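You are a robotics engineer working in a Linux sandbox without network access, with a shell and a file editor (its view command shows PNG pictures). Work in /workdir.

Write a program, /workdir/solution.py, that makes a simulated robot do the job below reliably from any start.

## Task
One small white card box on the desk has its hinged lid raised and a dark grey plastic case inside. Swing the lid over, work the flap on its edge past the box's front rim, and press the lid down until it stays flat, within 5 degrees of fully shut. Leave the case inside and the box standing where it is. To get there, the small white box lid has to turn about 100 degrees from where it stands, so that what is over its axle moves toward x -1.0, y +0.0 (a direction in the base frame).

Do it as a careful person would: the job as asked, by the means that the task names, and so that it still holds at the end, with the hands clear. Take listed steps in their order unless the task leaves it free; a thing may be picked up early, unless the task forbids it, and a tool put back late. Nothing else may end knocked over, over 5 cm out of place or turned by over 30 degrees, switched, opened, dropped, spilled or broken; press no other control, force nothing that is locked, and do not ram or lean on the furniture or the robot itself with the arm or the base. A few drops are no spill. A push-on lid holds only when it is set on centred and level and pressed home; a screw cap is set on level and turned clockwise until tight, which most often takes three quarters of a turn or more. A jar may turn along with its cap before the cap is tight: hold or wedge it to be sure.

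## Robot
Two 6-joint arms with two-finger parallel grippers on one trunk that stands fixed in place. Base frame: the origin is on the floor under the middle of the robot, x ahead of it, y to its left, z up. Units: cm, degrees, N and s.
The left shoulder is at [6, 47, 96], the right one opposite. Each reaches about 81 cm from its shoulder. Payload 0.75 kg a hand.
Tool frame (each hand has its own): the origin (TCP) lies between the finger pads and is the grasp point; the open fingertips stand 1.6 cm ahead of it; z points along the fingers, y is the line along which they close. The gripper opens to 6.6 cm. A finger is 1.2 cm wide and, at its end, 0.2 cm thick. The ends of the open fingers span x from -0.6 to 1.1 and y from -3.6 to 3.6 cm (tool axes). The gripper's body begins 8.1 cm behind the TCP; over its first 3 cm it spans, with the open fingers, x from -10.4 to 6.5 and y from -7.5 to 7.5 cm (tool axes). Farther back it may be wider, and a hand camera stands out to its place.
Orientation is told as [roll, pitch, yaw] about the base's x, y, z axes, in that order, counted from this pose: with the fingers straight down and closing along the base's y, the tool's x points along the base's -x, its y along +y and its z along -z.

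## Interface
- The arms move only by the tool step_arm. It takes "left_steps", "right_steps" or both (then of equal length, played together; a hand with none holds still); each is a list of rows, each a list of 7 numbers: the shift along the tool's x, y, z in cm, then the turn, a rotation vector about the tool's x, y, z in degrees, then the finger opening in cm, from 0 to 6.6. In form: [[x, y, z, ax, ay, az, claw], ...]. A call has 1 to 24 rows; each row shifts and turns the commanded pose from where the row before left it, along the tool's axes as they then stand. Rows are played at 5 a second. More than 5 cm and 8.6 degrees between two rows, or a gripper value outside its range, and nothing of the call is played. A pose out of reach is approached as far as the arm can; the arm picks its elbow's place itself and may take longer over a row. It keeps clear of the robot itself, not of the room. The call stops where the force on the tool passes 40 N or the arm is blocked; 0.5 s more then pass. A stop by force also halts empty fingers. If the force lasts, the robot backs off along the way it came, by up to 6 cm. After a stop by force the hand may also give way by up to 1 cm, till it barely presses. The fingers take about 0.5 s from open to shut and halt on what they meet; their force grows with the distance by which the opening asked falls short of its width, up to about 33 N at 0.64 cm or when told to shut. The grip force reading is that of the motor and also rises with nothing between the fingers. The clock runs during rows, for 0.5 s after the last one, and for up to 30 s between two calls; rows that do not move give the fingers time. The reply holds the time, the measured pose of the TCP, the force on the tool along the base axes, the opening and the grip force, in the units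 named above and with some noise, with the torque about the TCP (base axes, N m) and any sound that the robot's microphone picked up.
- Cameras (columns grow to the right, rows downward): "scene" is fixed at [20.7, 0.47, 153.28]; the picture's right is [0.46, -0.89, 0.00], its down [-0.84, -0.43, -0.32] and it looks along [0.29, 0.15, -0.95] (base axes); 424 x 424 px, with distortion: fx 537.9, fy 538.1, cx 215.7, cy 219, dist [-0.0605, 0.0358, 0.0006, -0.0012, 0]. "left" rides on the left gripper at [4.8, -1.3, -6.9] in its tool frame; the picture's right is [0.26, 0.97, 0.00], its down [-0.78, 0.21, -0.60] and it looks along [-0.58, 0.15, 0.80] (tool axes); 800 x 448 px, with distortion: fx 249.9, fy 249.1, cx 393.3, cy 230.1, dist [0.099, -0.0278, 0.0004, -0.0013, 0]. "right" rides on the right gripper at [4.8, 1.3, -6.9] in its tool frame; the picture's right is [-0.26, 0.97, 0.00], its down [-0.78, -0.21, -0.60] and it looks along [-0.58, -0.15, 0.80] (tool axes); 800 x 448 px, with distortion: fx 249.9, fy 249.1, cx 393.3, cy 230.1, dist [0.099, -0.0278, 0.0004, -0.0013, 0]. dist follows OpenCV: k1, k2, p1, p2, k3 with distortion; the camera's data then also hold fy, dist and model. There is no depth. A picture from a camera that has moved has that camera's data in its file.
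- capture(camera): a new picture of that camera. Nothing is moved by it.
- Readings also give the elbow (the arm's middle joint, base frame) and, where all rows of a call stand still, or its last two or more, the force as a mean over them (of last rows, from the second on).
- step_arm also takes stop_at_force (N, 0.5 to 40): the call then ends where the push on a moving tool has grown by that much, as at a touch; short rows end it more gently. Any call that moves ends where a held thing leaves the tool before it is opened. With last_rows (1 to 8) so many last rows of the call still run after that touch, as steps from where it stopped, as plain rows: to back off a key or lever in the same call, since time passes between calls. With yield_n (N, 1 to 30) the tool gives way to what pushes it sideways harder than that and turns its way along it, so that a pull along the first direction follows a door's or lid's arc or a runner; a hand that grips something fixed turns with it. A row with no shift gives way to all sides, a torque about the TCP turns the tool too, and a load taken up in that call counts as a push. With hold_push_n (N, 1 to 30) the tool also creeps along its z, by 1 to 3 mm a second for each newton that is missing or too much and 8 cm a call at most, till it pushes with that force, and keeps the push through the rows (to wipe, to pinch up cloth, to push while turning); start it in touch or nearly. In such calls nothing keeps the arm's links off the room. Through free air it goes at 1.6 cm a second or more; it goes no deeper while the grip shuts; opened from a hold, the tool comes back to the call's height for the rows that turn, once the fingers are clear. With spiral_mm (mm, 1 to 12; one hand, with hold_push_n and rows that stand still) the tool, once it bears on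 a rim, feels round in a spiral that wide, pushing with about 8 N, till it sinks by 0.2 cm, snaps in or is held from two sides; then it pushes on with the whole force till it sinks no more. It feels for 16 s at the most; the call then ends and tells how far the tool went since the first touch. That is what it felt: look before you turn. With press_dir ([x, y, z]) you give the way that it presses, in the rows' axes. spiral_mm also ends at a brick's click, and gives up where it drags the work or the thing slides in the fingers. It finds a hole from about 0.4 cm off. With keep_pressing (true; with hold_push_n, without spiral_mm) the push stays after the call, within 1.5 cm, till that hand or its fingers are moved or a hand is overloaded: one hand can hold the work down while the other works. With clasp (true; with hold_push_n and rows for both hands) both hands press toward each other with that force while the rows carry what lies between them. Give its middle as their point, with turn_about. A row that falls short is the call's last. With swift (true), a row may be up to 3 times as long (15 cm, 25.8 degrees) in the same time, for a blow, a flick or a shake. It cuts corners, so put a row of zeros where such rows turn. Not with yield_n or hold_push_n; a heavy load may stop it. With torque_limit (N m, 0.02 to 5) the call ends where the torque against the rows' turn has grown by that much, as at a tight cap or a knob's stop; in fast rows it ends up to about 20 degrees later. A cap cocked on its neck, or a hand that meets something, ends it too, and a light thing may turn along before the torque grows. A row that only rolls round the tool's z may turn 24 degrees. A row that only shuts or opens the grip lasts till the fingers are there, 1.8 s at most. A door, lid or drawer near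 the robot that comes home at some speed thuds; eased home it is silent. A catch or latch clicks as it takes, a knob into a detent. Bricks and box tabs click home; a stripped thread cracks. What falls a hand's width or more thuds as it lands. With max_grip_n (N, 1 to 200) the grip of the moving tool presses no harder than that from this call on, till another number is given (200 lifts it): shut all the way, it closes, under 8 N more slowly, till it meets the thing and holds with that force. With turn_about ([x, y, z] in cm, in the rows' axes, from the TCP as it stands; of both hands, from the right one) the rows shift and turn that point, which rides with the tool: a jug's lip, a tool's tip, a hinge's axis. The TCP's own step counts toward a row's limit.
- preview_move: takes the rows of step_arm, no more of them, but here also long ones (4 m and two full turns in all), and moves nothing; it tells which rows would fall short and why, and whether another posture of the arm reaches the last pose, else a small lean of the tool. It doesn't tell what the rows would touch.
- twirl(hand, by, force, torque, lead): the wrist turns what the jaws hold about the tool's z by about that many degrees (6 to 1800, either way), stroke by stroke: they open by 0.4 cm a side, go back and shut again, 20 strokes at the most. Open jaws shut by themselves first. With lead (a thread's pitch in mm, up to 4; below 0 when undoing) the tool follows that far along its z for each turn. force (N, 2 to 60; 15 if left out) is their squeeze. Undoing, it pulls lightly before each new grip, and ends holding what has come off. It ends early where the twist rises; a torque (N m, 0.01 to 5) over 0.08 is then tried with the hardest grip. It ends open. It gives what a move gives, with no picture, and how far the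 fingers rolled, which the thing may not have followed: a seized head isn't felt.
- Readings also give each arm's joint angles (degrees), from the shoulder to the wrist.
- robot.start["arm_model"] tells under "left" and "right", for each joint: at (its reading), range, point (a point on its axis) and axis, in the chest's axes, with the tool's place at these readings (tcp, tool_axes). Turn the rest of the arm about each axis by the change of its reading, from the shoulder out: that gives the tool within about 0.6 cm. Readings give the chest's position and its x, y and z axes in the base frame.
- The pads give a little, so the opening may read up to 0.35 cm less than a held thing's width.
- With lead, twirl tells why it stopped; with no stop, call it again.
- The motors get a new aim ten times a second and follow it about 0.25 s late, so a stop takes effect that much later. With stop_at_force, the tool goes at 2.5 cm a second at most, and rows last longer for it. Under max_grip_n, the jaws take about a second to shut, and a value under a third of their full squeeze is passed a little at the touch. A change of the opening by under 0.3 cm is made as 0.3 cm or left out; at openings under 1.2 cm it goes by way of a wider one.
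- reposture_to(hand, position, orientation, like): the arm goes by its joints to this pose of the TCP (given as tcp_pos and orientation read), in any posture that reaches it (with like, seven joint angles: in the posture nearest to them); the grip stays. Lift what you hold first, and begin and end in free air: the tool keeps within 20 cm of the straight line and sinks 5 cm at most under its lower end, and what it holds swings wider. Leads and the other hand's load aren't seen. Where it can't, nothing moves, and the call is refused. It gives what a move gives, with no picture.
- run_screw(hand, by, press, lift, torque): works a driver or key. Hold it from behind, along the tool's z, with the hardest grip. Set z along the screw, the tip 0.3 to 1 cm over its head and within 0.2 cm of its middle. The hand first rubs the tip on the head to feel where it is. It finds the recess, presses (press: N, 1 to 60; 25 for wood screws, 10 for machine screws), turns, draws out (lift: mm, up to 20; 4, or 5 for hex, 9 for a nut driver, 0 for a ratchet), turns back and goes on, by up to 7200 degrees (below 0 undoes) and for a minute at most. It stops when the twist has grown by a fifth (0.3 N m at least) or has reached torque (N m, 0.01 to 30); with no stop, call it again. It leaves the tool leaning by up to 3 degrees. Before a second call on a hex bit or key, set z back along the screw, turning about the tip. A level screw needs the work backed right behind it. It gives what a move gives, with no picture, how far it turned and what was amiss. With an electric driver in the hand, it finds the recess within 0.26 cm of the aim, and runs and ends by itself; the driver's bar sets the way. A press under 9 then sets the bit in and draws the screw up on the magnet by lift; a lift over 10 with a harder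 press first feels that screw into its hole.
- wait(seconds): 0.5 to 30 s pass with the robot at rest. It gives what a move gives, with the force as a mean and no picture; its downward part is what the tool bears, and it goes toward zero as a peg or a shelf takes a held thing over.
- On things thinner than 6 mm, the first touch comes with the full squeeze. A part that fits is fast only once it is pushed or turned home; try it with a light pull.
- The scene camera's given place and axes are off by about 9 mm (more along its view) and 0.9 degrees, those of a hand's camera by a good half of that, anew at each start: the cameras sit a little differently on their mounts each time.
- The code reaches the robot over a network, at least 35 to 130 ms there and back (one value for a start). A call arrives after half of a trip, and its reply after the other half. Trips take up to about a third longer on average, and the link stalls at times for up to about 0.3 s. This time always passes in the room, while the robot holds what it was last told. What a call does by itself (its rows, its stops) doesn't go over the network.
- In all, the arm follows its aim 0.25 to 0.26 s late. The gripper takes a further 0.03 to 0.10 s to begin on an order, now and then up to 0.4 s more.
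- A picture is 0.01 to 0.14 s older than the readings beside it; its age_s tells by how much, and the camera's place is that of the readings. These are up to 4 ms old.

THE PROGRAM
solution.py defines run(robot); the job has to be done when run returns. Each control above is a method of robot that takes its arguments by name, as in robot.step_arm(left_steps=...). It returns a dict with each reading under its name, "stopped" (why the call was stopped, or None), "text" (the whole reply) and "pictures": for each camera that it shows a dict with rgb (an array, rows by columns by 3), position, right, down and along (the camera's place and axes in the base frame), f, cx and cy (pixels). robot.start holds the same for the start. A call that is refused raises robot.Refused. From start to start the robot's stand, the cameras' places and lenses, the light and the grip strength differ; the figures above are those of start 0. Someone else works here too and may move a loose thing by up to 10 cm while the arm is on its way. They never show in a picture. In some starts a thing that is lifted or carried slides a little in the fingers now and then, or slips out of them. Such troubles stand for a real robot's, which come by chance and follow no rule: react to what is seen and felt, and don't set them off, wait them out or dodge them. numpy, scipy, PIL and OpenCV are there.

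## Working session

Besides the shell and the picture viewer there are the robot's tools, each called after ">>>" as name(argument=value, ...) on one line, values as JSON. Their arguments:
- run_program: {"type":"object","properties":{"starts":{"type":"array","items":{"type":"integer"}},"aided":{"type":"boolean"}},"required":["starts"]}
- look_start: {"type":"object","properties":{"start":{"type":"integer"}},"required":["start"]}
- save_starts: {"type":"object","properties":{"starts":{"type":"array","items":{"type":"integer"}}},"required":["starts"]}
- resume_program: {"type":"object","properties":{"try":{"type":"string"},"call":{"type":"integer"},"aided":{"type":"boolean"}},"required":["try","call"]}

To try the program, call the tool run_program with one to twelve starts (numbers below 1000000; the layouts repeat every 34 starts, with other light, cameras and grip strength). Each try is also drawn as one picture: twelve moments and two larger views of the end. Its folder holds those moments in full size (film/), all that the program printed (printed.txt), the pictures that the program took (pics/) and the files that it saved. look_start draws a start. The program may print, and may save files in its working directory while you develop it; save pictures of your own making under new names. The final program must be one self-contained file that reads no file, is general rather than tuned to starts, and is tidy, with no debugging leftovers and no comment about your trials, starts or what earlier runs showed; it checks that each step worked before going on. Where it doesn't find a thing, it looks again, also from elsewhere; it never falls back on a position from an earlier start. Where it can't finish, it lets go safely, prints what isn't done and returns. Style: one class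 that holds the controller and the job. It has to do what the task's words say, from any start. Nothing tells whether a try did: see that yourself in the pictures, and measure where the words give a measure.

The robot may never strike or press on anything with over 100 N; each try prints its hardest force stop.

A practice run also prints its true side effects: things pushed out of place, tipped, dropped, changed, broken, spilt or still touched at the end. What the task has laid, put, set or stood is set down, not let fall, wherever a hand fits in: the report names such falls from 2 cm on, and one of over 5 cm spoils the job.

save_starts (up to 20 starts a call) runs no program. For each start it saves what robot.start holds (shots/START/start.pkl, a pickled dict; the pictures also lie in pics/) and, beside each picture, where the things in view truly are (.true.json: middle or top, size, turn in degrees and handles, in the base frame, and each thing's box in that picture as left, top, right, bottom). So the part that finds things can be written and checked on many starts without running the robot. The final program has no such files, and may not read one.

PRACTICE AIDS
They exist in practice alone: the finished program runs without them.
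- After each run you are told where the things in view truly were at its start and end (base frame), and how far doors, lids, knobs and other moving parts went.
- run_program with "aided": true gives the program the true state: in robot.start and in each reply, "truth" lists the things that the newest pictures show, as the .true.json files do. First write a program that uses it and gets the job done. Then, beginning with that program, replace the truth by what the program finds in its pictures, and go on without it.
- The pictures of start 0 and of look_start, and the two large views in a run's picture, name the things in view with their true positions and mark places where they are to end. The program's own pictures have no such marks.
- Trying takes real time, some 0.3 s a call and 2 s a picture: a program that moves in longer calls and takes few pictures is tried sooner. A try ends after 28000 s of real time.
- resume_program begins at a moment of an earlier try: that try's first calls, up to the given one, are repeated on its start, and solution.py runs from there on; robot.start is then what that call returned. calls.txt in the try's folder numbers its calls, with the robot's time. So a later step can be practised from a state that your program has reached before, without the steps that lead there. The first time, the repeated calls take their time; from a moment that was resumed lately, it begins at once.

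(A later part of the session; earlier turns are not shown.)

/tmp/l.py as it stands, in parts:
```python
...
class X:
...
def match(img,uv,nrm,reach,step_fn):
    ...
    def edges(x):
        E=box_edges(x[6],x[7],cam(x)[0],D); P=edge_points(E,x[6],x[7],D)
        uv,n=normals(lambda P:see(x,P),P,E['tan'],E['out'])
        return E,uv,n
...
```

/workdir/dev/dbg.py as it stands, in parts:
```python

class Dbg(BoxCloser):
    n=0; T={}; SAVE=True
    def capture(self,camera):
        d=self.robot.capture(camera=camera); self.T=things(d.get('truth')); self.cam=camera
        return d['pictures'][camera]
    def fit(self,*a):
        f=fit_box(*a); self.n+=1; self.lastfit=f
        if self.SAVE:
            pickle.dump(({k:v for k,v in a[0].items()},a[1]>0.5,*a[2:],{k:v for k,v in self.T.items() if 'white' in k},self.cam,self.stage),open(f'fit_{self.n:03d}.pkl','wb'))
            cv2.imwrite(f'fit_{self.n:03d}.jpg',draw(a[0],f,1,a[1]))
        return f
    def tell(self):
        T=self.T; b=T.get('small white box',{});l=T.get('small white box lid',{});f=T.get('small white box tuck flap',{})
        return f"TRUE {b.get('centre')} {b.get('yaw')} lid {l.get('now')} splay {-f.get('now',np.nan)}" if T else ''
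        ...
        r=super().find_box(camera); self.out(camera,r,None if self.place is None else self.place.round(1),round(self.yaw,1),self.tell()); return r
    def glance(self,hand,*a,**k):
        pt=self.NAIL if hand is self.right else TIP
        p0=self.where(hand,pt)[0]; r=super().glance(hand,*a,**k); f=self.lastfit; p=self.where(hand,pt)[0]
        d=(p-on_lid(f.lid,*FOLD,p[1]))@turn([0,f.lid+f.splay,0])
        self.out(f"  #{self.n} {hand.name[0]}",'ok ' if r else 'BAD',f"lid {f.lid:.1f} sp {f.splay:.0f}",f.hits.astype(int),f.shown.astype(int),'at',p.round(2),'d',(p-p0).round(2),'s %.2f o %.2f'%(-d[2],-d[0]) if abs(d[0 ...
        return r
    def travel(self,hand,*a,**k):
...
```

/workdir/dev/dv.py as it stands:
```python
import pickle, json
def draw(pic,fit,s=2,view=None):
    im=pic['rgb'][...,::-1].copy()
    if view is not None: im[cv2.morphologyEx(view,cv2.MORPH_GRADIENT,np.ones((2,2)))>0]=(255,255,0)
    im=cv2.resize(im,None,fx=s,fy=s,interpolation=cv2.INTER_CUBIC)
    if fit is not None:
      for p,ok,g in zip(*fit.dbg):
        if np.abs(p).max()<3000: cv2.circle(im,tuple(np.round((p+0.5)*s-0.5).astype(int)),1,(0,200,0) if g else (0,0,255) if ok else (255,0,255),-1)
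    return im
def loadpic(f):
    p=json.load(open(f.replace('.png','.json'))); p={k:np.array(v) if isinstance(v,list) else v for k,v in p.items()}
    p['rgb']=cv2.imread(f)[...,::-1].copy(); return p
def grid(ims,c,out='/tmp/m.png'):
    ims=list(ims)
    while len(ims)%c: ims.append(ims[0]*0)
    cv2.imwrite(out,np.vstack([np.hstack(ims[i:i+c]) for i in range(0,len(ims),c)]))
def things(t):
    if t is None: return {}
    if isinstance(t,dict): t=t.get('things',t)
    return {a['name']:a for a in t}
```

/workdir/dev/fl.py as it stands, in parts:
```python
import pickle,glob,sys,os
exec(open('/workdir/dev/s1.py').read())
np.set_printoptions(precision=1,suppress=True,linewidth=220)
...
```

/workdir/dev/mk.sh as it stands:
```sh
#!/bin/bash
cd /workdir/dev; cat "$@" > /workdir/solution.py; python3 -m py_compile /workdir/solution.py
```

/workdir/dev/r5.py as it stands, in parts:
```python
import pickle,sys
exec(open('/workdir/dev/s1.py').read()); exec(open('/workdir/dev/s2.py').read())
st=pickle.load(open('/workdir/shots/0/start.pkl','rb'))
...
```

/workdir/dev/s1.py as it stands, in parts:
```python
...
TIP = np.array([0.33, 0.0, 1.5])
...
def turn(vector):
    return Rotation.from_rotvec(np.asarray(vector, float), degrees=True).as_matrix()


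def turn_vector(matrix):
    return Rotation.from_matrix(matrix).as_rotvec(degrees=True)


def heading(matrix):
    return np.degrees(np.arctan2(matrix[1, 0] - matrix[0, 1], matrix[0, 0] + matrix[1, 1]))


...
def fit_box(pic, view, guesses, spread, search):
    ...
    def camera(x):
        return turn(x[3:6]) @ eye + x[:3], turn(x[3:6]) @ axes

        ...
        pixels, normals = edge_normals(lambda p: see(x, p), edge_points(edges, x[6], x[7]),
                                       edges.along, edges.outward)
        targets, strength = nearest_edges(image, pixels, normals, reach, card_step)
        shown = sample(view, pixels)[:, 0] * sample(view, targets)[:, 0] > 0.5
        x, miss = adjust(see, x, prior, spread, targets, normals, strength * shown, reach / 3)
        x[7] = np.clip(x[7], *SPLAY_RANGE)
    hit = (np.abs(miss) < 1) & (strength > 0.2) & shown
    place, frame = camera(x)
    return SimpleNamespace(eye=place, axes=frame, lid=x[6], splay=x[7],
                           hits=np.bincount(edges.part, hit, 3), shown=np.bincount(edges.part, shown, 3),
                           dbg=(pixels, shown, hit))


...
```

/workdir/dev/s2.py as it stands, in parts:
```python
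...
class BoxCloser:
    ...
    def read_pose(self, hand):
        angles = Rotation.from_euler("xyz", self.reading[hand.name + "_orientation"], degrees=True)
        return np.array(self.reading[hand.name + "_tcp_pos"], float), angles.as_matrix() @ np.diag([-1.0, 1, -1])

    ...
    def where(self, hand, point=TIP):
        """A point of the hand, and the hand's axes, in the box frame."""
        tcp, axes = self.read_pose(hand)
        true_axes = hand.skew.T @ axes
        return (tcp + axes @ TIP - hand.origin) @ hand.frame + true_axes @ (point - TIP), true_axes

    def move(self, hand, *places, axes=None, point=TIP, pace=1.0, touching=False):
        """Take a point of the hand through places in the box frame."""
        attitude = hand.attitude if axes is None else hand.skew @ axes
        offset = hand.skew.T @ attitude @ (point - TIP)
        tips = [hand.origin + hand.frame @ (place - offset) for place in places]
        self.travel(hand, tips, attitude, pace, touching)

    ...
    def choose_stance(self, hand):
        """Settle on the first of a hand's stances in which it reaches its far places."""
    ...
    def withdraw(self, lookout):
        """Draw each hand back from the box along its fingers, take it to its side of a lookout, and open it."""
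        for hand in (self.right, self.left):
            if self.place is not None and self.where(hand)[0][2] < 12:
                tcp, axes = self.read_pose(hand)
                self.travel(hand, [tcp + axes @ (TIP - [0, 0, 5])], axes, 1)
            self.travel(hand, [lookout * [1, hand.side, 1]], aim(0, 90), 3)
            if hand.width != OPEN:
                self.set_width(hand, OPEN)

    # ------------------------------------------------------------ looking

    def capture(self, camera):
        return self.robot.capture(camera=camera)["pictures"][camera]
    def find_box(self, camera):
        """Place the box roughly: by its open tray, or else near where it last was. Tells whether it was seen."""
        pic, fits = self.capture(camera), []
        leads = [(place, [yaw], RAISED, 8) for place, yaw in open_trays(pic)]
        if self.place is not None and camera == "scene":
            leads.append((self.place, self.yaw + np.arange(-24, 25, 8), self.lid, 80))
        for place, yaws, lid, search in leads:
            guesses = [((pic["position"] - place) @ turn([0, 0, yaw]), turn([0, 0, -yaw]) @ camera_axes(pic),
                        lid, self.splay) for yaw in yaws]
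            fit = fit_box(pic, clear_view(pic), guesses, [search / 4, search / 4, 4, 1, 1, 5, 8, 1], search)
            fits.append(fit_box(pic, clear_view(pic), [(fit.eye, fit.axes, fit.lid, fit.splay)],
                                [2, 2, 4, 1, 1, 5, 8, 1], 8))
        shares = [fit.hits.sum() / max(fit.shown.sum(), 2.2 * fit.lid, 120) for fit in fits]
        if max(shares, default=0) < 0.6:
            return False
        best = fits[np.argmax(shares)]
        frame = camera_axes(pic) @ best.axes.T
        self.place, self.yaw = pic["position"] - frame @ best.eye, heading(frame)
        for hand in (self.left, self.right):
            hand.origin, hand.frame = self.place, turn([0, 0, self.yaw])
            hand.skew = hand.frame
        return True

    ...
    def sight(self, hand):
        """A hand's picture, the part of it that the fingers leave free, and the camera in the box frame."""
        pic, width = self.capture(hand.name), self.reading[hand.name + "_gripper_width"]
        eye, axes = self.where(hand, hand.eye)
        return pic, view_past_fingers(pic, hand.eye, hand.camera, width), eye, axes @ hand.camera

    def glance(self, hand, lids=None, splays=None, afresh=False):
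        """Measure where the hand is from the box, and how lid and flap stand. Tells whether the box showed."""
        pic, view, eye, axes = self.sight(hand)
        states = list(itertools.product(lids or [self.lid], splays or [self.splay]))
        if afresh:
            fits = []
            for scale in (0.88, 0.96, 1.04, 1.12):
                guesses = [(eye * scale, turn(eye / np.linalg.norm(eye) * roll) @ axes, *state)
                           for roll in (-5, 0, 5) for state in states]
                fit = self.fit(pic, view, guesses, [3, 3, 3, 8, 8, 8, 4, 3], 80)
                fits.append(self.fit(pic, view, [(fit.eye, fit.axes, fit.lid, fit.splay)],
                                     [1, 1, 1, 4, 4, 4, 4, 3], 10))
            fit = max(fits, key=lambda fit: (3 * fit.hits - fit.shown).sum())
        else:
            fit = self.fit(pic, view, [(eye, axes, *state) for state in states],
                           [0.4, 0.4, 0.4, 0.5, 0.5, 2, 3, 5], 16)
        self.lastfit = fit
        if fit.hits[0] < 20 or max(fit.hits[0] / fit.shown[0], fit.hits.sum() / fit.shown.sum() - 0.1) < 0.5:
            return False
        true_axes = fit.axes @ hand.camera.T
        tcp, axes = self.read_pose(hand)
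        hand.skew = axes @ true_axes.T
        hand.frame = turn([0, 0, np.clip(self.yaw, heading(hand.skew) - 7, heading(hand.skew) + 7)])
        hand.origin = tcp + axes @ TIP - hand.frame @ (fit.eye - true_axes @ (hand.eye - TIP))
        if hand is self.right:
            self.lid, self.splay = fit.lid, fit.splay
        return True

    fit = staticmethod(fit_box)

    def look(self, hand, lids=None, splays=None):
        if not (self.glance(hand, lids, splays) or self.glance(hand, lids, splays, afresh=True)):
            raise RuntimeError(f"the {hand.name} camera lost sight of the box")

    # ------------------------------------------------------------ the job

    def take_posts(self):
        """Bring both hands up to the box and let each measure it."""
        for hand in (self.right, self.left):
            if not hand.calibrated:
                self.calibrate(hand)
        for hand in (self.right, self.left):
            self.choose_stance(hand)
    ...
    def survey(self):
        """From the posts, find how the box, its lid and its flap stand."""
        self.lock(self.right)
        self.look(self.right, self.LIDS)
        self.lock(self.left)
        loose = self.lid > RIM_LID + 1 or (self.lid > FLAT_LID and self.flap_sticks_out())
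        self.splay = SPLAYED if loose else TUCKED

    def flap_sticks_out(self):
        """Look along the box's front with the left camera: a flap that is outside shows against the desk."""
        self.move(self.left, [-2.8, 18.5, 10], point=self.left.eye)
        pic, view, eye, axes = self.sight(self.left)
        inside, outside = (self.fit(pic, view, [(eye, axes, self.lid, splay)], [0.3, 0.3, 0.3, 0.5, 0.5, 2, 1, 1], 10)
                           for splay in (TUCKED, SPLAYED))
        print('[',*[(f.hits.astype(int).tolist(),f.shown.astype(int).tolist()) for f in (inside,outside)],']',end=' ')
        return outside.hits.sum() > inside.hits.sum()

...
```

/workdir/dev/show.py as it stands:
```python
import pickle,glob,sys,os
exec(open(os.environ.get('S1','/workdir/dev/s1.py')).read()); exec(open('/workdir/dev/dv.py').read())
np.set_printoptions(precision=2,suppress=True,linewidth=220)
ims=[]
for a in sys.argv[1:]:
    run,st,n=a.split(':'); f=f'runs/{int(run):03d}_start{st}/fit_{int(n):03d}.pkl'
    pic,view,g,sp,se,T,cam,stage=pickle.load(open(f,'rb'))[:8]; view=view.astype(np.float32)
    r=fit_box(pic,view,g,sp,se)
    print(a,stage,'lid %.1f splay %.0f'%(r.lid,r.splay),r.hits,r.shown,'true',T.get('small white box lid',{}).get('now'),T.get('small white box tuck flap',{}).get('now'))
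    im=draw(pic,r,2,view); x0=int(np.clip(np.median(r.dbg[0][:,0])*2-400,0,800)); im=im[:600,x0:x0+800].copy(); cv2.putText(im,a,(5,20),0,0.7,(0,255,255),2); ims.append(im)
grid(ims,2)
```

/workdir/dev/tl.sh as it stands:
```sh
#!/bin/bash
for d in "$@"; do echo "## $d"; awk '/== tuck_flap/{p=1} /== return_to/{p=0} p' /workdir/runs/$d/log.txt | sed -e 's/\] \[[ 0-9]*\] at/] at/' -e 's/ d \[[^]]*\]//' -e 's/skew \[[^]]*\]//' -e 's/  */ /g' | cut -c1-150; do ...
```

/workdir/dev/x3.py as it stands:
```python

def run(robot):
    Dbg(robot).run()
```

```bash
cd /workdir; for s in 35 34; do echo "### $s"; awk '/== search/{n++} n==1' runs/027_start$s/log.txt | sed -e 's/  */ /g' | cut -c1-190; done
```

```text
### 35
== search
== withdraw
scene True [44.3 -3.8 72.1] 0.8 TRUE [45.4, -4.0, 71.9] -90.0 lid 99.6 splay 36.6
== take_posts
t=7.7 r -> [-9. -3. 12.] err [ 0.04 -0.12 0.15] 
t=11.3 l -> [ 1. 16. 12.] err [-0. 0.1 -0.02] 
stance right 0
t=13.0 r -> [-8. -3.5 11.5] err [-0.03 -0.12 0.07] 
 #8 r BAD lid 99.3 sp 37 [55 26 27] [188 96 41] at [-8.09 -4.25 11.21] d [0. 0. 0.] skew [0. 0. 0.8] TRUE [45.4, -4.0, 71.9] -90.0 lid 99.6 splay 36.6
 #16 r ok lid 100.0 sp 37 [180 60 42] [188 60 42] at [-10.83 -12.82 12.12] d [-2.74 -8.57 0.92] skew [ 1.5 -0.7 -4.1] TRUE [45.4, -4.0, 71.9] -90.0 lid 99.6 splay 36.6
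stance right 0
t=22.8 r -> [-8. -3.5 6.5] err [ 0.1 -0.26 -0.2 ] 
stance left 3
t=24.3 l -> [-1. 10. 12.] err [-0.12 0.01 -0.14] 
 #24 l ok lid 113.0 sp 40 [31 34 30] [41 55 42] at [ 0.91 5.46 13.3 ] d [ 2.02 -4.54 1.45] skew [ 11.1 -10.1 9.3] TRUE [45.4, -4.0, 71.9] -90.0 lid 99.6 splay 36.6
stance left 0
t=28.1 l -> [-1. 10. 7.] err [-0.04 -0.08 0.14] 
== survey
 #32 r ok lid 99.6 sp 40 [150 28 40] [150 28 40] at [-7.92 -4.01 6.04] d [-0.04 0.23 0.12] skew [ 1.4 -0.7 -3.6] TRUE [45.4, -4.0, 71.9] -90.0 lid 99.6 splay 36.6
 #33 r ok lid 99.4 sp 40 [147 28 40] [150 28 40] at [-7.92 -4. 6.04] d [-0. 0.01 -0. ] skew [ 1.4 -0.6 -3.6] TRUE [45.4, -4.0, 71.9] -90.0 lid 99.6 splay 36.6
 #41 l ok lid 105.0 sp 40 [128 14 0] [188 36 0] at [-3.47 6.75 5.4 ] d [-2.43 -3.17 -1.74] skew [10.3 -2.1 0.7] TRUE [45.4, -4.0, 71.9] -90.0 lid 99.6 splay 36.6
== swing_lid
t=34.6 l -> [5.94 8.5 7.03] err [-0.07 -0.13 -0.11] 
 #42 l ok lid 100.6 sp 37 [84 18 0] [142 18 0] at [5.37 8.03 8.54] d [-0.36 -0. 1.3 ] skew [ 9.8 -1.9 0.4] TRUE [45.4, -4.0, 71.9] -90.0 lid 99.6 splay 36.6
t=36.7 l -> [6.14 3. 7.38] err [ 0.03 -0.1 -0.12] 
### 34
== search
== withdraw
scene True [51.5 5.9 69.7] -0.9 TRUE [50.4, 6.0, 71.9] -90.0 lid 99.6 splay 36.6
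== take_posts
t=8.2 r -> [-9. -3. 12.] err [0.03 0.01 0.08] 
t=12.0 l -> [ 1. 16. 12.] err [-0.15 0.34 -0.13] 
stance right 0
t=13.9 r -> [-8. -3.5 11.5] err [-0.04 0.13 0.1 ] 
 #8 r ok lid 100.1 sp 38 [179 60 41] [188 60 42] at [ -8.07 -11.34 10.58] d [ 0.03 -7.34 -0.65] skew [ 2.7 3.6 -6.8] TRUE [50.4, 6.0, 71.9] -90.0 lid 99.6 splay 36.6
stance right 0
t=17.9 r -> [-8. -3.5 6.5] err [-0. 0.06 -0. ] 
stance left 3
t=19.6 l -> [-1. 10. 12.] err [ 0.01 0.12 -0.17] 
 #16 l ok lid 95.7 sp 38 [88 2 4] [108 96 10] at [-0.9 6.43 14.27] d [ 0.1 -3.69 2.44] skew [1.2 0.5 1.3] TRUE [50.4, 6.0, 71.9] -90.0 lid 99.6 splay 36.6
stance left 2
t=24.3 l -> [-1. 10. 7.] err [ 0.17 -0.37 -0.05] ['heard: thud'] 
== survey
 #24 r ok lid 106.0 sp 40 [143 20 37] [153 28 37] at [-7.87 -4.24 6.37] d [ 0.15 -0.36 0.21] skew [ 2.7 3.9 -8.8] TRUE [50.5, 6.1, 71.9] -92.0 lid 105.8 splay 40.0
 #25 r ok lid 106.2 sp 40 [145 21 37] [153 28 37] at [-7.88 -4.25 6.36] d [-0. -0.01 -0. ] skew [ 2.7 3.9 -8.9] TRUE [50.5, 6.1, 71.9] -92.0 lid 105.8 splay 40.0
 #33 l BAD lid 104.9 sp 39 [89 27 8] [188 33 42] at [-0.83 9.63 6.95] d [0. 0. 0.] skew [1.2 0.5 1.3] TRUE [50.5, 6.1, 71.9] -92.0 lid 105.8 splay 40.0
 #41 l BAD lid -1.5 sp 39 [25 30 14] [62 79 40] at [-0.83 9.63 6.95] d [0. 0. 0.] skew [1.2 0.5 1.3] TRUE [50.5, 6.1, 71.9] -92.0 lid 105.8 splay 40.0
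```

```bash
cd /workdir; cat > dev/lg.py <<'EOF'
import re,sys,numpy as np,collections
D=collections.defaultdict(list)
for d in sys.argv[1:]:
    stage=''
    for l in open(d+'/log.txt'):
        if l.startswith('=='): stage=l.split()[1]
        m=re.match(r'\s+#(\d+) (\w) (ok |BAD) lid (\S+) sp (\S+) \[([^]]*)\] \[([^]]*)\] at \[([^]]*)\] d \[([^]]*)\].*skew \[([^]]*)\]',l)
        if m:
            h,s,dd,sk=(np.array(m.group(i).split(),float) for i in (6,7,9,10))
            if m.group(3)=='BAD': print(d,l[:70].strip()); continue
            D[stage,m.group(2)].append((h[0]/s[0],h.sum()/s.sum(),h[0],np.linalg.norm(dd),np.hypot(*sk[:2]),d[5:]+':'+m.group(1)))
for k,v in sorted(D.items()):
    a=np.array([x[:5] for x in v])
    print('%-11s %s n=%3d tray %.2f %.2f all %.2f %.2f minhits %3d maxjump %.1f maxtilt %.1f'%(*k,len(v),a[:,0].min(),np.percentile(a[:,0],5),a[:,1].min(),np.percentile(a[:,1],5),a[:,2].min(),a[:,3].max(),a[:,4].max()),v[a[:,0].argmin()][5],v[a[:,1].argmin()][5],v[a[:,3].argmax()][5])
EOF
python3 dev/lg.py runs/024_* runs/025_* runs/026_*
```

```text
runs/024_start12 #67 r BAD lid 8.3 sp -3 [19 57  0] [60 86  0] at [-2.3   0.35  4.28]
runs/025_start18 #70 r BAD lid 7.9 sp -3 [15 46  0] [32 68  0] at [-2.25  0.44  4.47]
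back_box    l n= 21 tray 0.60 0.71 all 0.56 0.79 minhits  49 maxjump 0.3 maxtilt 5.2 024_start31:37 024_start31:37 025_start23:90
back_box    r n= 68 tray 0.87 0.94 all 0.90 0.92 minhits  77 maxjump 0.2 maxtilt 6.7 025_start23:91 024_start31:40 025_start23:91
press_lid   r n= 51 tray 0.83 0.91 all 0.76 0.83 minhits  21 maxjump 1.2 maxtilt 7.0 025_start15:68 025_start15:68 025_start18:78
survey      l n= 61 tray 0.65 0.89 all 0.75 0.93 minhits  44 maxjump 1.9 maxtilt 4.9 024_start33:33 024_start33:33 025_start23:123
survey      r n=122 tray 0.75 0.86 all 0.84 0.91 minhits  44 maxjump 2.2 maxtilt 7.4 025_start23:79 026_start18:60 025_start18:58
swing_lid   l n= 20 tray 0.87 0.92 all 0.87 0.91 minhits 102 maxjump 0.7 maxtilt 5.5 026_start23:34 026_start23:34 024_start33:34
swing_lid   r n= 51 tray 0.53 0.92 all 0.62 0.90 minhits  80 maxjump 0.7 maxtilt 6.2 025_start16:35 025_start16:35 025_start20:36
take_posts  l n= 20 tray 0.75 0.79 all 0.83 0.87 minhits  88 maxjump 2.3 maxtilt 4.7 024_start31:16 024_start31:16 024_start12:16
take_posts  r n= 20 tray 0.91 0.95 all 0.93 0.95 minhits  94 maxjump 3.4 maxtilt 7.0 025_start15:8 025_start15:8 026_start19:8
tuck_flap   r n=167 tray 0.65 0.88 all 0.61 0.81 minhits  31 maxjump 0.6 maxtilt 8.3 025_start23:95 025_start23:103 025_start18:49
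```

```bash
cd /workdir; grep -h -E '#(35|36) ' runs/025_start16/log.txt | cut -c1-150; grep -h -E '#37 ' runs/024_start31/log.txt | cut -c1-190; python3 dev/show.py 25:16:35 24:31:37 24:12:67 25:18:70
```

```text
  #35 r ok  lid 31.9 sp 40 [80 58 40] [151  92  45] at [-8.36 -4.08  5.39] d [-0.06  0.32 -0.45]  skew [ 1.1  0.1 -0.2] 
  #36 r ok  lid 22.4 sp 40 [145  90  44] [147  97  44] at [-8.31 -4.38  5.8 ] d [ 0.07 -0.3   0.43]  skew [0.6 0.3 0.1] 
  #37 l ok  lid 18.5 sp 37 [52 20  0] [87 35  6] at [3.51 7.05 6.68] d [-0.08 -0.05  0.1 ]  skew [-1.9 -0.2  2.7] TRUE [45.4, 1.1, 71.9] -90.0 lid 18.9 splay 36.9
25:16:35 swing_lid lid 31.9 splay 40 [80. 58. 40.] [151.  92.  45.] true None None
24:31:37 back_box lid 18.5 splay 37 [52. 20.  0.] [87. 35.  6.] true 18.9 -36.9
24:12:67 press_lid lid 8.3 splay -3 [19. 57.  0.] [60. 86.  0.] true 5.9 4.1
25:18:70 press_lid lid 7.9 splay -3 [15. 46.  0.] [32. 68.  0.] true None None
```

View /tmp/m.png

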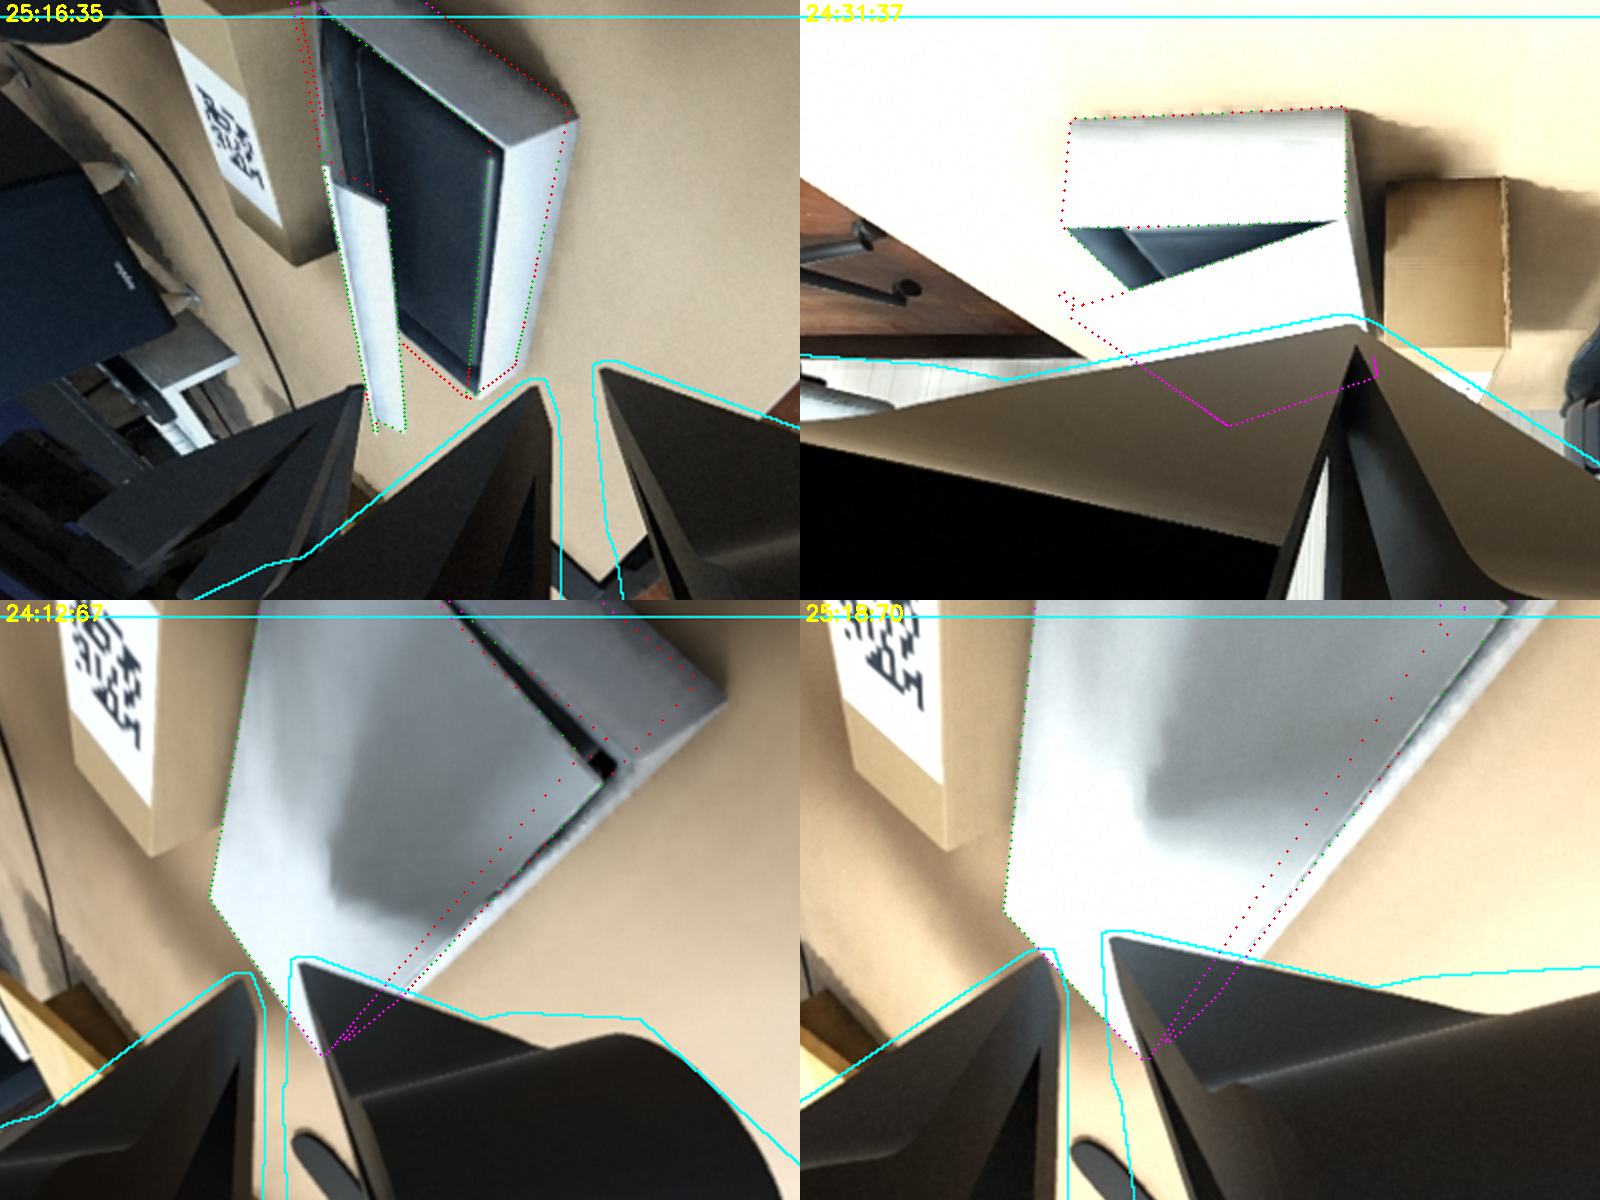

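```bash
cd /workdir; python3 - <<'EOF'
import pickle,numpy as np,cv2
R=[]
for n in range(94):
    st=pickle.load(open(f'shots/{n}/start.pkl','rb')); row=[n]
    for cam in ('left','right'):
        rgb=st['pictures'][cam]['rgb']; c=rgb[::4,::4].reshape(-1,3).astype(float); b=c.sum(1)
        d=np.median(c[b>=0.8*np.percentile(b,92)],axis=0)
        g=rgb.mean(-1).astype(np.float32); noise=np.median(np.abs(g-cv2.GaussianBlur(g,(0,0),1.5))[g>120])
        row+=[d[2],(rgb.min(-1)>=250).mean(),d.mean(),noise]
    R.append(row)
R=np.array(R)
for name,k,sg in(('left blue',1,-1),('left sat',2,-1),('right blue',5,-1),('right sat',6,-1),('left dark',3,1),('right dark',7,1),('left noise',4,-1),('right noise',8,-1)):
    o=np.argsort(sg*R[:,k])[:6]; print(name,[(int(R[i,0]),round(float(R[i,k]),2)) for i in o])
EOF
```

```text
left blue [(71, 244.0), (33, 234.0), (31, 228.0), (89, 226.0), (10, 220.0), (77, 214.0)]
left sat [(71, 0.1), (33, 0.07), (77, 0.04), (31, 0.03), (52, 0.03), (89, 0.03)]
right blue [(71, 253.0), (40, 224.0), (2, 223.0), (77, 222.0), (33, 221.0), (93, 220.0)]
right sat [(71, 0.13), (69, 0.02), (93, 0.02), (33, 0.02), (19, 0.01), (4, 0.01)]
left dark [(82, 160.33), (28, 168.0), (27, 168.33), (67, 170.0), (26, 170.67), (74, 173.33)]
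right dark [(82, 152.67), (1, 169.0), (29, 169.0), (6, 170.0), (41, 170.0), (38, 173.0)]
left noise [(41, 1.76), (53, 1.7), (63, 1.66), (4, 1.66), (79, 1.64), (48, 1.63)]
right noise [(83, 1.7), (48, 1.63), (68, 1.63), (30, 1.62), (44, 1.61), (19, 1.59)]
```

```bash
cd /workdir; cp dev/s2.py dev/s2_f.py; cp dev/s1.py dev/s1_d.py; python3 - <<'EOF'
def rep(a,b):
    global s
    assert s.count(a)==1,(s.count(a),a)
    s=s.replace(a,b)
s=open('dev/s1.py').read()
rep('''    return SimpleNamespace(eye=place, axes=frame, lid=x[6], splay=x[7],
                           hits=np.bincount(edges.part, hit, 3), shown=np.bincount(edges.part, shown, 3),
                           dbg=(pixels, shown, hit))
''','''    return SimpleNamespace(eye=place, axes=frame, lid=x[6], splay=x[7], hits=np.bincount(edges.part, hit, 3),
                           share=hit.sum() / max(shown.sum(), 1), score=3 * hit.sum() - shown.sum(),
                           shown=np.bincount(edges.part, shown, 3), dbg=(pixels, shown, hit))  # DBG


def seek_box(pic, view, eye, axes, states):
    """The best fit of the box when the camera's place is known only to some centimetres."""
    fits = []
    for scale in (0.88, 0.96, 1.04, 1.12):
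        guesses = [(eye * scale, turn(eye / np.linalg.norm(eye) * roll) @ axes, *state)
                   for roll in (-5, 0, 5) for state in states]
        fit = fit_box(pic, view, guesses, [3, 3, 3, 8, 8, 8, 4, 3], 80)
        fits.append(fit_box(pic, view, [(fit.eye, fit.axes, fit.lid, fit.splay)], [1, 1, 1, 4, 4, 4, 4, 3], 10))
    return max(fits, key=lambda fit: fit.score)
''')
open('dev/s1.py','w').write(s)
s=open('dev/s2.py').read()
a=s.index('    def glance(self'); b=s.index('    # ------------------------------------------------------------ the job')
s=s[:a]+'''    def look(self, hand, lids=None, splays=None, afresh=False):
        """Measure where the hand is from the box, and how lid and flap stand.

        The fit starts from what is expected and is sought more widely if it comes out poor;
        `afresh`, it is sought widely at once, and if need be for any stand of the lid.
        """
        pic, view, eye, axes = self.sight(hand)
        states = list(itertools.product(lids or [self.lid], splays or [self.splay]))
        if afresh:
            fit, states = seek_box(pic, view, eye, axes, states), [(lid, self.splay) for lid in self.LIDS]
        else:
            fit = fit_box(pic, view, [(eye, axes, *state) for state in states], [0.4, 0.4, 0.4, 0.5, 0.5, 2, 3, 5], 16)
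        if fit.share < 0.75:
            other = seek_box(pic, view, eye, axes, states)
            if other.score > fit.score + 20:
                fit = other
        self.lastfit = fit  # DBG
        if fit.hits[0] < 20 or fit.share < 0.5:
            raise RuntimeError(f"the {hand.name} camera does not show the box where it was")
        true_axes = fit.axes @ hand.camera.T
        tcp, axes = self.read_pose(hand)
        hand.skew = axes @ true_axes.T
        hand.frame = turn([0, 0, np.clip(self.yaw, heading(hand.skew) - 7, heading(hand.skew) + 7)])
        hand.origin = tcp + axes @ TIP - hand.frame @ (fit.eye - true_axes @ (hand.eye - TIP))
        if hand is self.right:
            self.lid, self.splay = fit.lid, fit.splay

'''+s[b:]
rep('''        for hand in (self.right, self.left):
            self.choose_stance(hand)
            self.move(hand, hand.post + [0, 0, 5], axes=hand.stance, pace=2)
            self.lock(hand)
            self.choose_stance(hand)
            self.move(hand, hand.post, axes=hand.stance)

    def lock(self, hand):
        if not (self.glance(hand, afresh=True) or self.glance(hand, self.LIDS, afresh=True)):
            raise RuntimeError(f"the {hand.name} camera does not show the box where it was")
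''','''        for hand in (self.right, self.left):
            hand.origin, hand.frame, hand.skew = self.right.origin, self.right.frame, self.right.frame
            self.choose_stance(hand)
            self.move(hand, hand.post + [0, 0, 5], axes=hand.stance, pace=2)
            self.look(hand, afresh=True)
            self.choose_stance(hand)
            self.move(hand, hand.post, axes=hand.stance)
''')
rep('''        self.lock(self.right)
        self.look(self.right, self.LIDS)
        self.lock(self.left)
''','''        self.look(self.right, afresh=True)
        self.look(self.left, afresh=True)
''')
rep("(self.fit(pic, view, [(eye, axes, self.lid, splay)]","(fit_box(pic, view, [(eye, axes, self.lid, splay)]")
rep("for f in (inside,outside)],']',end=' ')","for f in (inside,outside)],']',end=' ')  # DBG")
rep("        shares = [fit.hits.sum() / max(fit.shown.sum(), 2.2 * fit.lid, 120) for fit in fits]\n",
    "        shares = [min(fit.share, fit.hits.sum() / max(2.2 * fit.lid, 120)) for fit in fits]\n")
open('dev/s2.py','w').write(s)
s=open('dev/dbg.py').read()
a=s.index('    def fit(self'); b=s.index('    def tell(self')
s=s[:a]+s[b:]
rep('''class Dbg(BoxCloser):
''','''_fit_box=fit_box; CUR=[None]
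def fit_box(*a):
    f=_fit_box(*a); self=CUR[0]; self.n+=1; f.n=self.n; f.args=a
    return f
class Dbg(BoxCloser):
    def __init__(self,robot): CUR[0]=self; super().__init__(robot)
    def keep(self,f):
        a=f.args; pickle.dump(({k:v for k,v in a[0].items()},a[1]>0.5,*a[2:],{k:v for k,v in self.T.items() if 'white' in k},self.cam,self.stage),open(f'fit_{f.n:03d}.pkl','wb'))
''')
rep('''    def glance(self,hand,*a,**k):''','''    def look(self,hand,*a,**k):''')
rep('''p0=self.where(hand,pt)[0]; r=super().glance(hand,*a,**k); f=self.lastfit; p=self.where(hand,pt)[0]
''','''p0=self.where(hand,pt)[0]; n0=self.n; err=None
        try: super().look(hand,*a,**k)
        except RuntimeError as e: err=e
        r=err is None; f=self.lastfit; p=self.where(hand,pt)[0]; self.keep(f)
''')
rep('''f"  #{self.n} {hand.name[0]}"''','''f"  #{f.n} {hand.name[0]}"''')
rep('''turn_vector(hand.skew).round(1),self.tell())
        return r''','''turn_vector(hand.skew).round(1),'fits',self.n-n0,self.tell())
        if err: raise err''')
open('dev/dbg.py','w').write(s)
EOF
dev/mk.sh s1.py s2.py dv.py dbg.py x3.py
```

```text
(no output)
```

>>> run_program(starts=[71,77,82,89], aided=true)

```text
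start 71: the program ran to its end; ended at 141 s after 59 calls; force stops 0; side effects: none; picture: runs/028_start71/film.png
truly, at the start (base frame, cm): small white box lid middle [54.0, 6.1, 76.4], turned to 99.6 degrees (shut 0.0, open 150.0); small white box tuck flap middle [54.1, 6.1, 79.5], turned to -36.6 degrees (shut -40.0, open 20.0); board case middle [50.5, 6.0, 72.0], turned -90.0 degrees; small white box middle [50.4, 6.0, 71.9], turned -90.0 degrees; brown camera box middle [55.5, 5.1, 73.0], turned -91.0 degrees; brown camera box lid middle [57.0, 5.1, 73.0], turned to -0.0 degrees (shut 0.0, open 150.0); right ear cup middle [66.7, 3.1, 75.6], turned to 0.0 degrees (shut 0.0, open 25.0); headphones middle [69.6, -3.9, 74.4], turned -90.0 degrees; desk crank middle [40.7, 9.6, 60.2], turned to -0.0 degrees (shut 0.0, open 14400.0); left ear cup middle [72.5, 3.1, 75.6], turned to -0.0 degrees (shut 0.0, open -25.0); computer mouse middle [45.8, 35.5, 59.0], turned -77.0 degrees; headphone pouch middle [74.5, 0.9, 71.2], turned -90.0 degrees; mouse mat middle [48.9, 35.4, 56.9], turned -90.0 degrees
truly, at the end (base frame, cm): small white box lid middle [50.5, 6.1, 74.4], turned to 20.3 degrees (shut 0.0, open 150.0); small white box tuck flap middle [47.5, 6.0, 75.0], turned to -36.9 degrees (shut -40.0, open 20.0); board case middle [50.4, 6.1, 72.0], turned -88.0 degrees; small white box middle [50.3, 6.1, 71.9], turned -88.0 degrees; brown camera box middle [55.5, 5.1, 73.0], turned -91.0 degrees; brown camera box lid middle [57.0, 5.1, 73.0], turned to -0.0 degrees (shut 0.0, open 150.0); computer mouse middle [45.8, 35.5, 59.0], turned -77.0 degrees; desk crank middle [40.7, 9.6, 60.2], turned to -0.0 degrees (shut 0.0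, open 14400.0)
truly, parts that move: small white box lid turns from 0 (shut) to 150 (open) degrees: 99.6 at the start, 20.3 to 99.6 on the way, 20.3 at the end; small white box tuck flap turns from -40 (shut) to 20 (open) degrees: -36.6 at the start, -36.9 to -36.6 on the way, -36.9 at the end; brown camera box lid turns from 0 (shut) to 150 (open) degrees: -0 at the start, -0 to -0 on the way, -0 at the end; right ear cup turns from 0 (shut) to 25 (open) degrees: 0 at the start, 0 to 0 on the way, 0 at the end; desk crank turns from 0 (shut) to 14400 (open) degrees: -0 at the start, -0 to -0 on the way, -0 at the end; left ear cup turns from 0 (shut) to -25 (open) degrees: -0 at the start, -0 to -0 on the way, -0 at the end; right key slides from 0 (shut) to 4 (open) mm: -0 at the start, -0 to -0 on the way, -0 at the end; down key slides from 0 (shut) to 4 (open) mm: -0 at the start, -0 to -0 on the way, -0 at the end
Drawing back: the box is out of the right hand's reach.
Drawing back: the box is out of the right hand's reach.
Drawing back: the box is out of the right hand's reach.
right stance 1; surve  99.6/37 (99.6/-36.6); swing  20.0/37 (20.3/-36.8); Drawing back: the right camera does not show the box where it was.
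Not done: the box is not known to be shut, as the right camera does not show the box where it was.

start 77: the program ran to its end; ended at 125 s after 90 calls; force stops 0; side effects: none; picture: runs/028_start77/film.png
truly, at the start (base frame, cm): small white box lid middle [54.0, 6.1, 76.4], turned to 99.6 degrees (shut 0.0, open 150.0); small white box tuck flap middle [54.1, 6.1, 79.5], turned to -36.6 degrees (shut -40.0, open 20.0); board case middle [50.5, 6.0, 72.0], turned -90.0 degrees; small white box middle [50.4, 6.0, 71.9], turned -90.0 degrees; brown camera box middle [55.5, 5.1, 73.0], turned -91.0 degrees; brown camera box lid middle [57.0, 5.1, 73.0], turned to -0.0 degrees (shut 0.0, open 150.0); headphones middle [69.6, -3.9, 74.4], turned -90.0 degrees; right ear cup middle [66.7, 3.1, 75.6], turned to 0.0 degrees (shut 0.0, open 25.0); left ear cup middle [72.5, 3.1, 75.6], turned to -0.0 degrees (shut 0.0, open -25.0); desk crank middle [40.7, 9.6, 60.2], turned to -0.0 degrees (shut 0.0, open 14400.0)
truly, at the end (base frame, cm): small white box lid middle [50.9, 5.8, 73.3], turned to -0.0 degrees (shut 0.0, open 150.0); small white box middle [50.9, 5.8, 71.9], turned -86.0 degrees; brown camera box middle [55.6, 5.1, 73.0], turned -88.0 degrees; brown camera box lid middle [57.1, 5.1, 73.0], turned to -0.0 degrees (shut 0.0, open 150.0); computer mouse middle [45.8, 35.5, 59.0], turned -77.0 degrees; desk crank middle [40.7, 9.6, 60.2], turned to -0.0 degrees (shut 0.0, open 14400.0)
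truly, parts that move: small white box lid turns from 0 (shut) to 150 (open) degrees: 99.6 at the start, -0 to 99.6 on the way, -0 at the end; small white box tuck flap turns from -40 (shut) to 20 (open) degrees: -36.6 at the start, -36.9 to 20 on the way, -0.2 at the end; brown camera box lid turns from 0 (shut) to 150 (open) degrees: -0 at the start, -0 to -0 on the way, -0 at the end; right ear cup turns from 0 (shut) to 25 (open) degrees: 0 at the start, 0 to 0 on the way, 0 at the end; left ear cup turns from 0 (shut) to -25 (open) degrees: -0 at the start, -0 to -0 on the way, -0 at the end; desk crank turns from 0 (shut) to 14400 (open) degrees: -0 at the start, -0 to -0 on the way, -0 at the end; right key slides from 0 (shut) to 4 (open) mm: -0 at the start, -0 to -0 on the way, -0 at the end; left key slides from 0 (shut) to 4 (open) mm: -0 at the start, -0 to -0 on the way, -0 at the end
right stance 1; right stance 1; surve  99.3/37 (99.6/-36.6); swing  15.5/39 (15.6/-36.9); tuck_  17.8/-18 (16.6/20.0); [ ([73, 124, 1], [75, 124, 1]) ([72, 92, 1], [74, 92, 42]) ] surve  5.7/-3 (5.2/3.8); surve  -0.3/-3 (-0.0/-0.2); The box is shut: its flap is inside and its lid 0.0 degrees from flat.

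start 82: the program ran to its end; ended at 117 s after 80 calls; force stops 0; side effects: none; picture: runs/028_start82/film.png
truly, at the start (base frame, cm): small white box lid middle [49.0, 1.1, 76.4], turned to 99.6 degrees (shut 0.0, open 150.0); small white box tuck flap middle [49.1, 1.1, 79.5], turned to -36.6 degrees (shut -40.0, open 20.0); board case middle [45.5, 1.0, 72.0], turned -90.0 degrees; brown camera box middle [50.5, 0.1, 73.0], turned -91.0 degrees; small white box middle [45.4, 1.0, 71.9], turned -90.0 degrees; brown camera box lid middle [52.0, 0.1, 73.0], turned to -0.0 degrees (shut 0.0, open 150.0); right ear cup middle [61.7, -1.9, 75.6], turned to 0.0 degrees (shut 0.0, open 25.0); headphones middle [64.6, -8.9, 74.4], turned -90.0 degrees; left ear cup middle [67.5, -1.9, 75.6], turned to -0.0 degrees (shut 0.0, open -25.0); headphone pouch middle [69.5, -4.2, 71.2], turned -90.0 degrees; desk crank middle [35.7, 4.6, 60.2], turned to -0.0 degrees (shut 0.0, open 14400.0); right speaker grille middle [76.1, 23.3, 84.9], turned -91.0 degrees
truly, at the end (base frame, cm): small white box lid middle [45.6, 1.0, 73.3], turned to -0.0 degrees (shut 0.0, open 150.0); small white box middle [45.6, 1.0, 71.9], turned -87.0 degrees; brown camera box middle [50.5, 0.1, 73.0], turned -91.0 degrees; brown camera box lid middle [52.0, 0.1, 73.0], turned to -0.0 degrees (shut 0.0, open 150.0); computer mouse middle [40.8, 30.5, 59.0], turned -77.0 degrees; wooden writing slope middle [50.7, 57.4, 74.1], turned -89.0 degrees; headphones middle [64.6, -8.9, 74.4], turned -90.0 degrees; right speaker grille middle [76.1, 23.3, 84.9], turned -91.0 degrees; mouse mat middle [43.9, 30.4, 56.9], turned -90.0 degrees; right ear cup middle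 [61.7, -1.9, 75.6], turned to 0.0 degrees (shut 0.0, open 25.0)
truly, parts that move: small white box lid turns from 0 (shut) to 150 (open) degrees: 99.6 at the start, -0 to 99.6 on the way, -0 at the end; small white box tuck flap turns from -40 (shut) to 20 (open) degrees: -36.6 at the start, -36.9 to 20 on the way, -0.2 at the end; brown camera box lid turns from 0 (shut) to 150 (open) degrees: -0 at the start, -0 to -0 on the way, -0 at the end; right ear cup turns from 0 (shut) to 25 (open) degrees: 0 at the start, 0 to 0 on the way, 0 at the end; left ear cup turns from 0 (shut) to -25 (open) degrees: -0 at the start, -0 to -0 on the way, -0 at the end; desk crank turns from 0 (shut) to 14400 (open) degrees: -0 at the start, -0 to -0 on the way, -0 at the end; right key slides from 0 (shut) to 4 (open) mm: -0 at the start, -0 to -0 on the way, -0 at the end; down key slides from 0 (shut) to 4 (open) mm: -0 at the start, -0 to -0 on the way, -0 at the end
surve  100.4/37 (99.6/-36.6); swing  18.2/40 (17.9/-36.9); tuck_  13.9/-20 (13.5/20.0); [ ([74, 132, 0], [76, 132, 1]) ([73, 99, 1], [75, 99, 42]) ] surve  6.5/-3 (5.9/4.1); surve  0.3/-3 (-0.0/-0.2); The box is shut: its flap is inside and its lid 0.3 degrees from flat.

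start 89: the program ran to its end; ended at 117 s after 84 calls; force stops 0; side effects: none; picture: runs/028_start89/film.png
truly, at the start (base frame, cm): small white box lid middle [49.0, -3.9, 76.4], turned to 99.6 degrees (shut 0.0, open 150.0); small white box tuck flap middle [49.1, -3.9, 79.5], turned to -36.6 degrees (shut -40.0, open 20.0); board case middle [45.5, -4.0, 72.0], turned -90.0 degrees; small white box middle [45.4, -4.0, 71.9], turned -90.0 degrees; brown camera box middle [50.5, -4.9, 73.0], turned -91.0 degrees; brown camera box lid middle [52.0, -4.9, 73.0], turned to -0.0 degrees (shut 0.0, open 150.0); right ear cup middle [61.7, -6.9, 75.6], turned to 0.0 degrees (shut 0.0, open 25.0); headphones middle [64.6, -13.9, 74.4], turned -90.0 degrees; desk crank middle [35.7, -0.4, 60.2], turned to -0.0 degrees (shut 0.0, open 14400.0); left ear cup middle [67.5, -6.9, 75.6], turned to -0.0 degrees (shut 0.0, open -25.0); computer mouse middle [40.8, 25.5, 59.0], turned -77.0 degrees
truly, at the end (base frame, cm): small white box lid middle [45.7, -4.1, 73.3], turned to -0.0 degrees (shut 0.0, open 150.0); brown camera box middle [50.7, -4.9, 73.0], turned -87.0 degrees; small white box middle [45.7, -4.1, 71.9], turned -83.0 degrees; wooden writing slope middle [50.7, 52.4, 74.1], turned -89.0 degrees; brown camera box lid middle [52.2, -4.8, 73.0], turned to -0.0 degrees (shut 0.0, open 150.0); headphones middle [64.6, -13.9, 74.4], turned -90.0 degrees; right ear cup middle [61.7, -6.9, 75.6], turned to 0.0 degrees (shut 0.0, open 25.0); right key middle [34.6, 37.0, 59.3], slid to -0.0 (shut 0.0, open 0.4); computer mouse middle [40.8, 25.5, 59.0], turned -77.0 degrees; right speaker grille middle [76.1, 18.3, 84.9], turned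 -91.0 degrees; mouse mat middle [43.9, 25.4, 56.9], turned -90.0 degrees; left ear cup middle [67.5, -6.9, 75.6], turned to -0.0 degrees (shut 0.0, open -25.0)
truly, parts that move: small white box lid turns from 0 (shut) to 150 (open) degrees: 99.6 at the start, -0 to 99.6 on the way, -0 at the end; small white box tuck flap turns from -40 (shut) to 20 (open) degrees: -36.6 at the start, -36.9 to 20 on the way, -0.2 at the end; brown camera box lid turns from 0 (shut) to 150 (open) degrees: -0 at the start, -0 to -0 on the way, -0 at the end; right ear cup turns from 0 (shut) to 25 (open) degrees: 0 at the start, 0 to 0 on the way, 0 at the end; desk crank turns from 0 (shut) to 14400 (open) degrees: -0 at the start, -0 to -0 on the way, -0 at the end; left ear cup turns from 0 (shut) to -25 (open) degrees: -0 at the start, -0 to -0 on the way, -0 at the end; right key slides from 0 (shut) to 4 (open) mm: -0 at the start, -0 to -0 on the way, -0 at the end; down key slides from 0 (shut) to 4 (open) mm: -0 at the start, -0 to -0 on the way, -0 at the end
surve  100.1/37 (99.6/-36.6); swing  19.0/39 (18.7/-36.9); tuck_  12.5/-20 (13.2/20.0); [ ([76, 132, 0], [78, 133, 2]) ([75, 100, 2], [77, 100, 43]) ] surve  7.2/-3 (6.4/4.3); surve  -0.0/-3 (-0.0/-0.2); The box is shut: its flap is inside and its lid 0.0 degrees from flat.
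```

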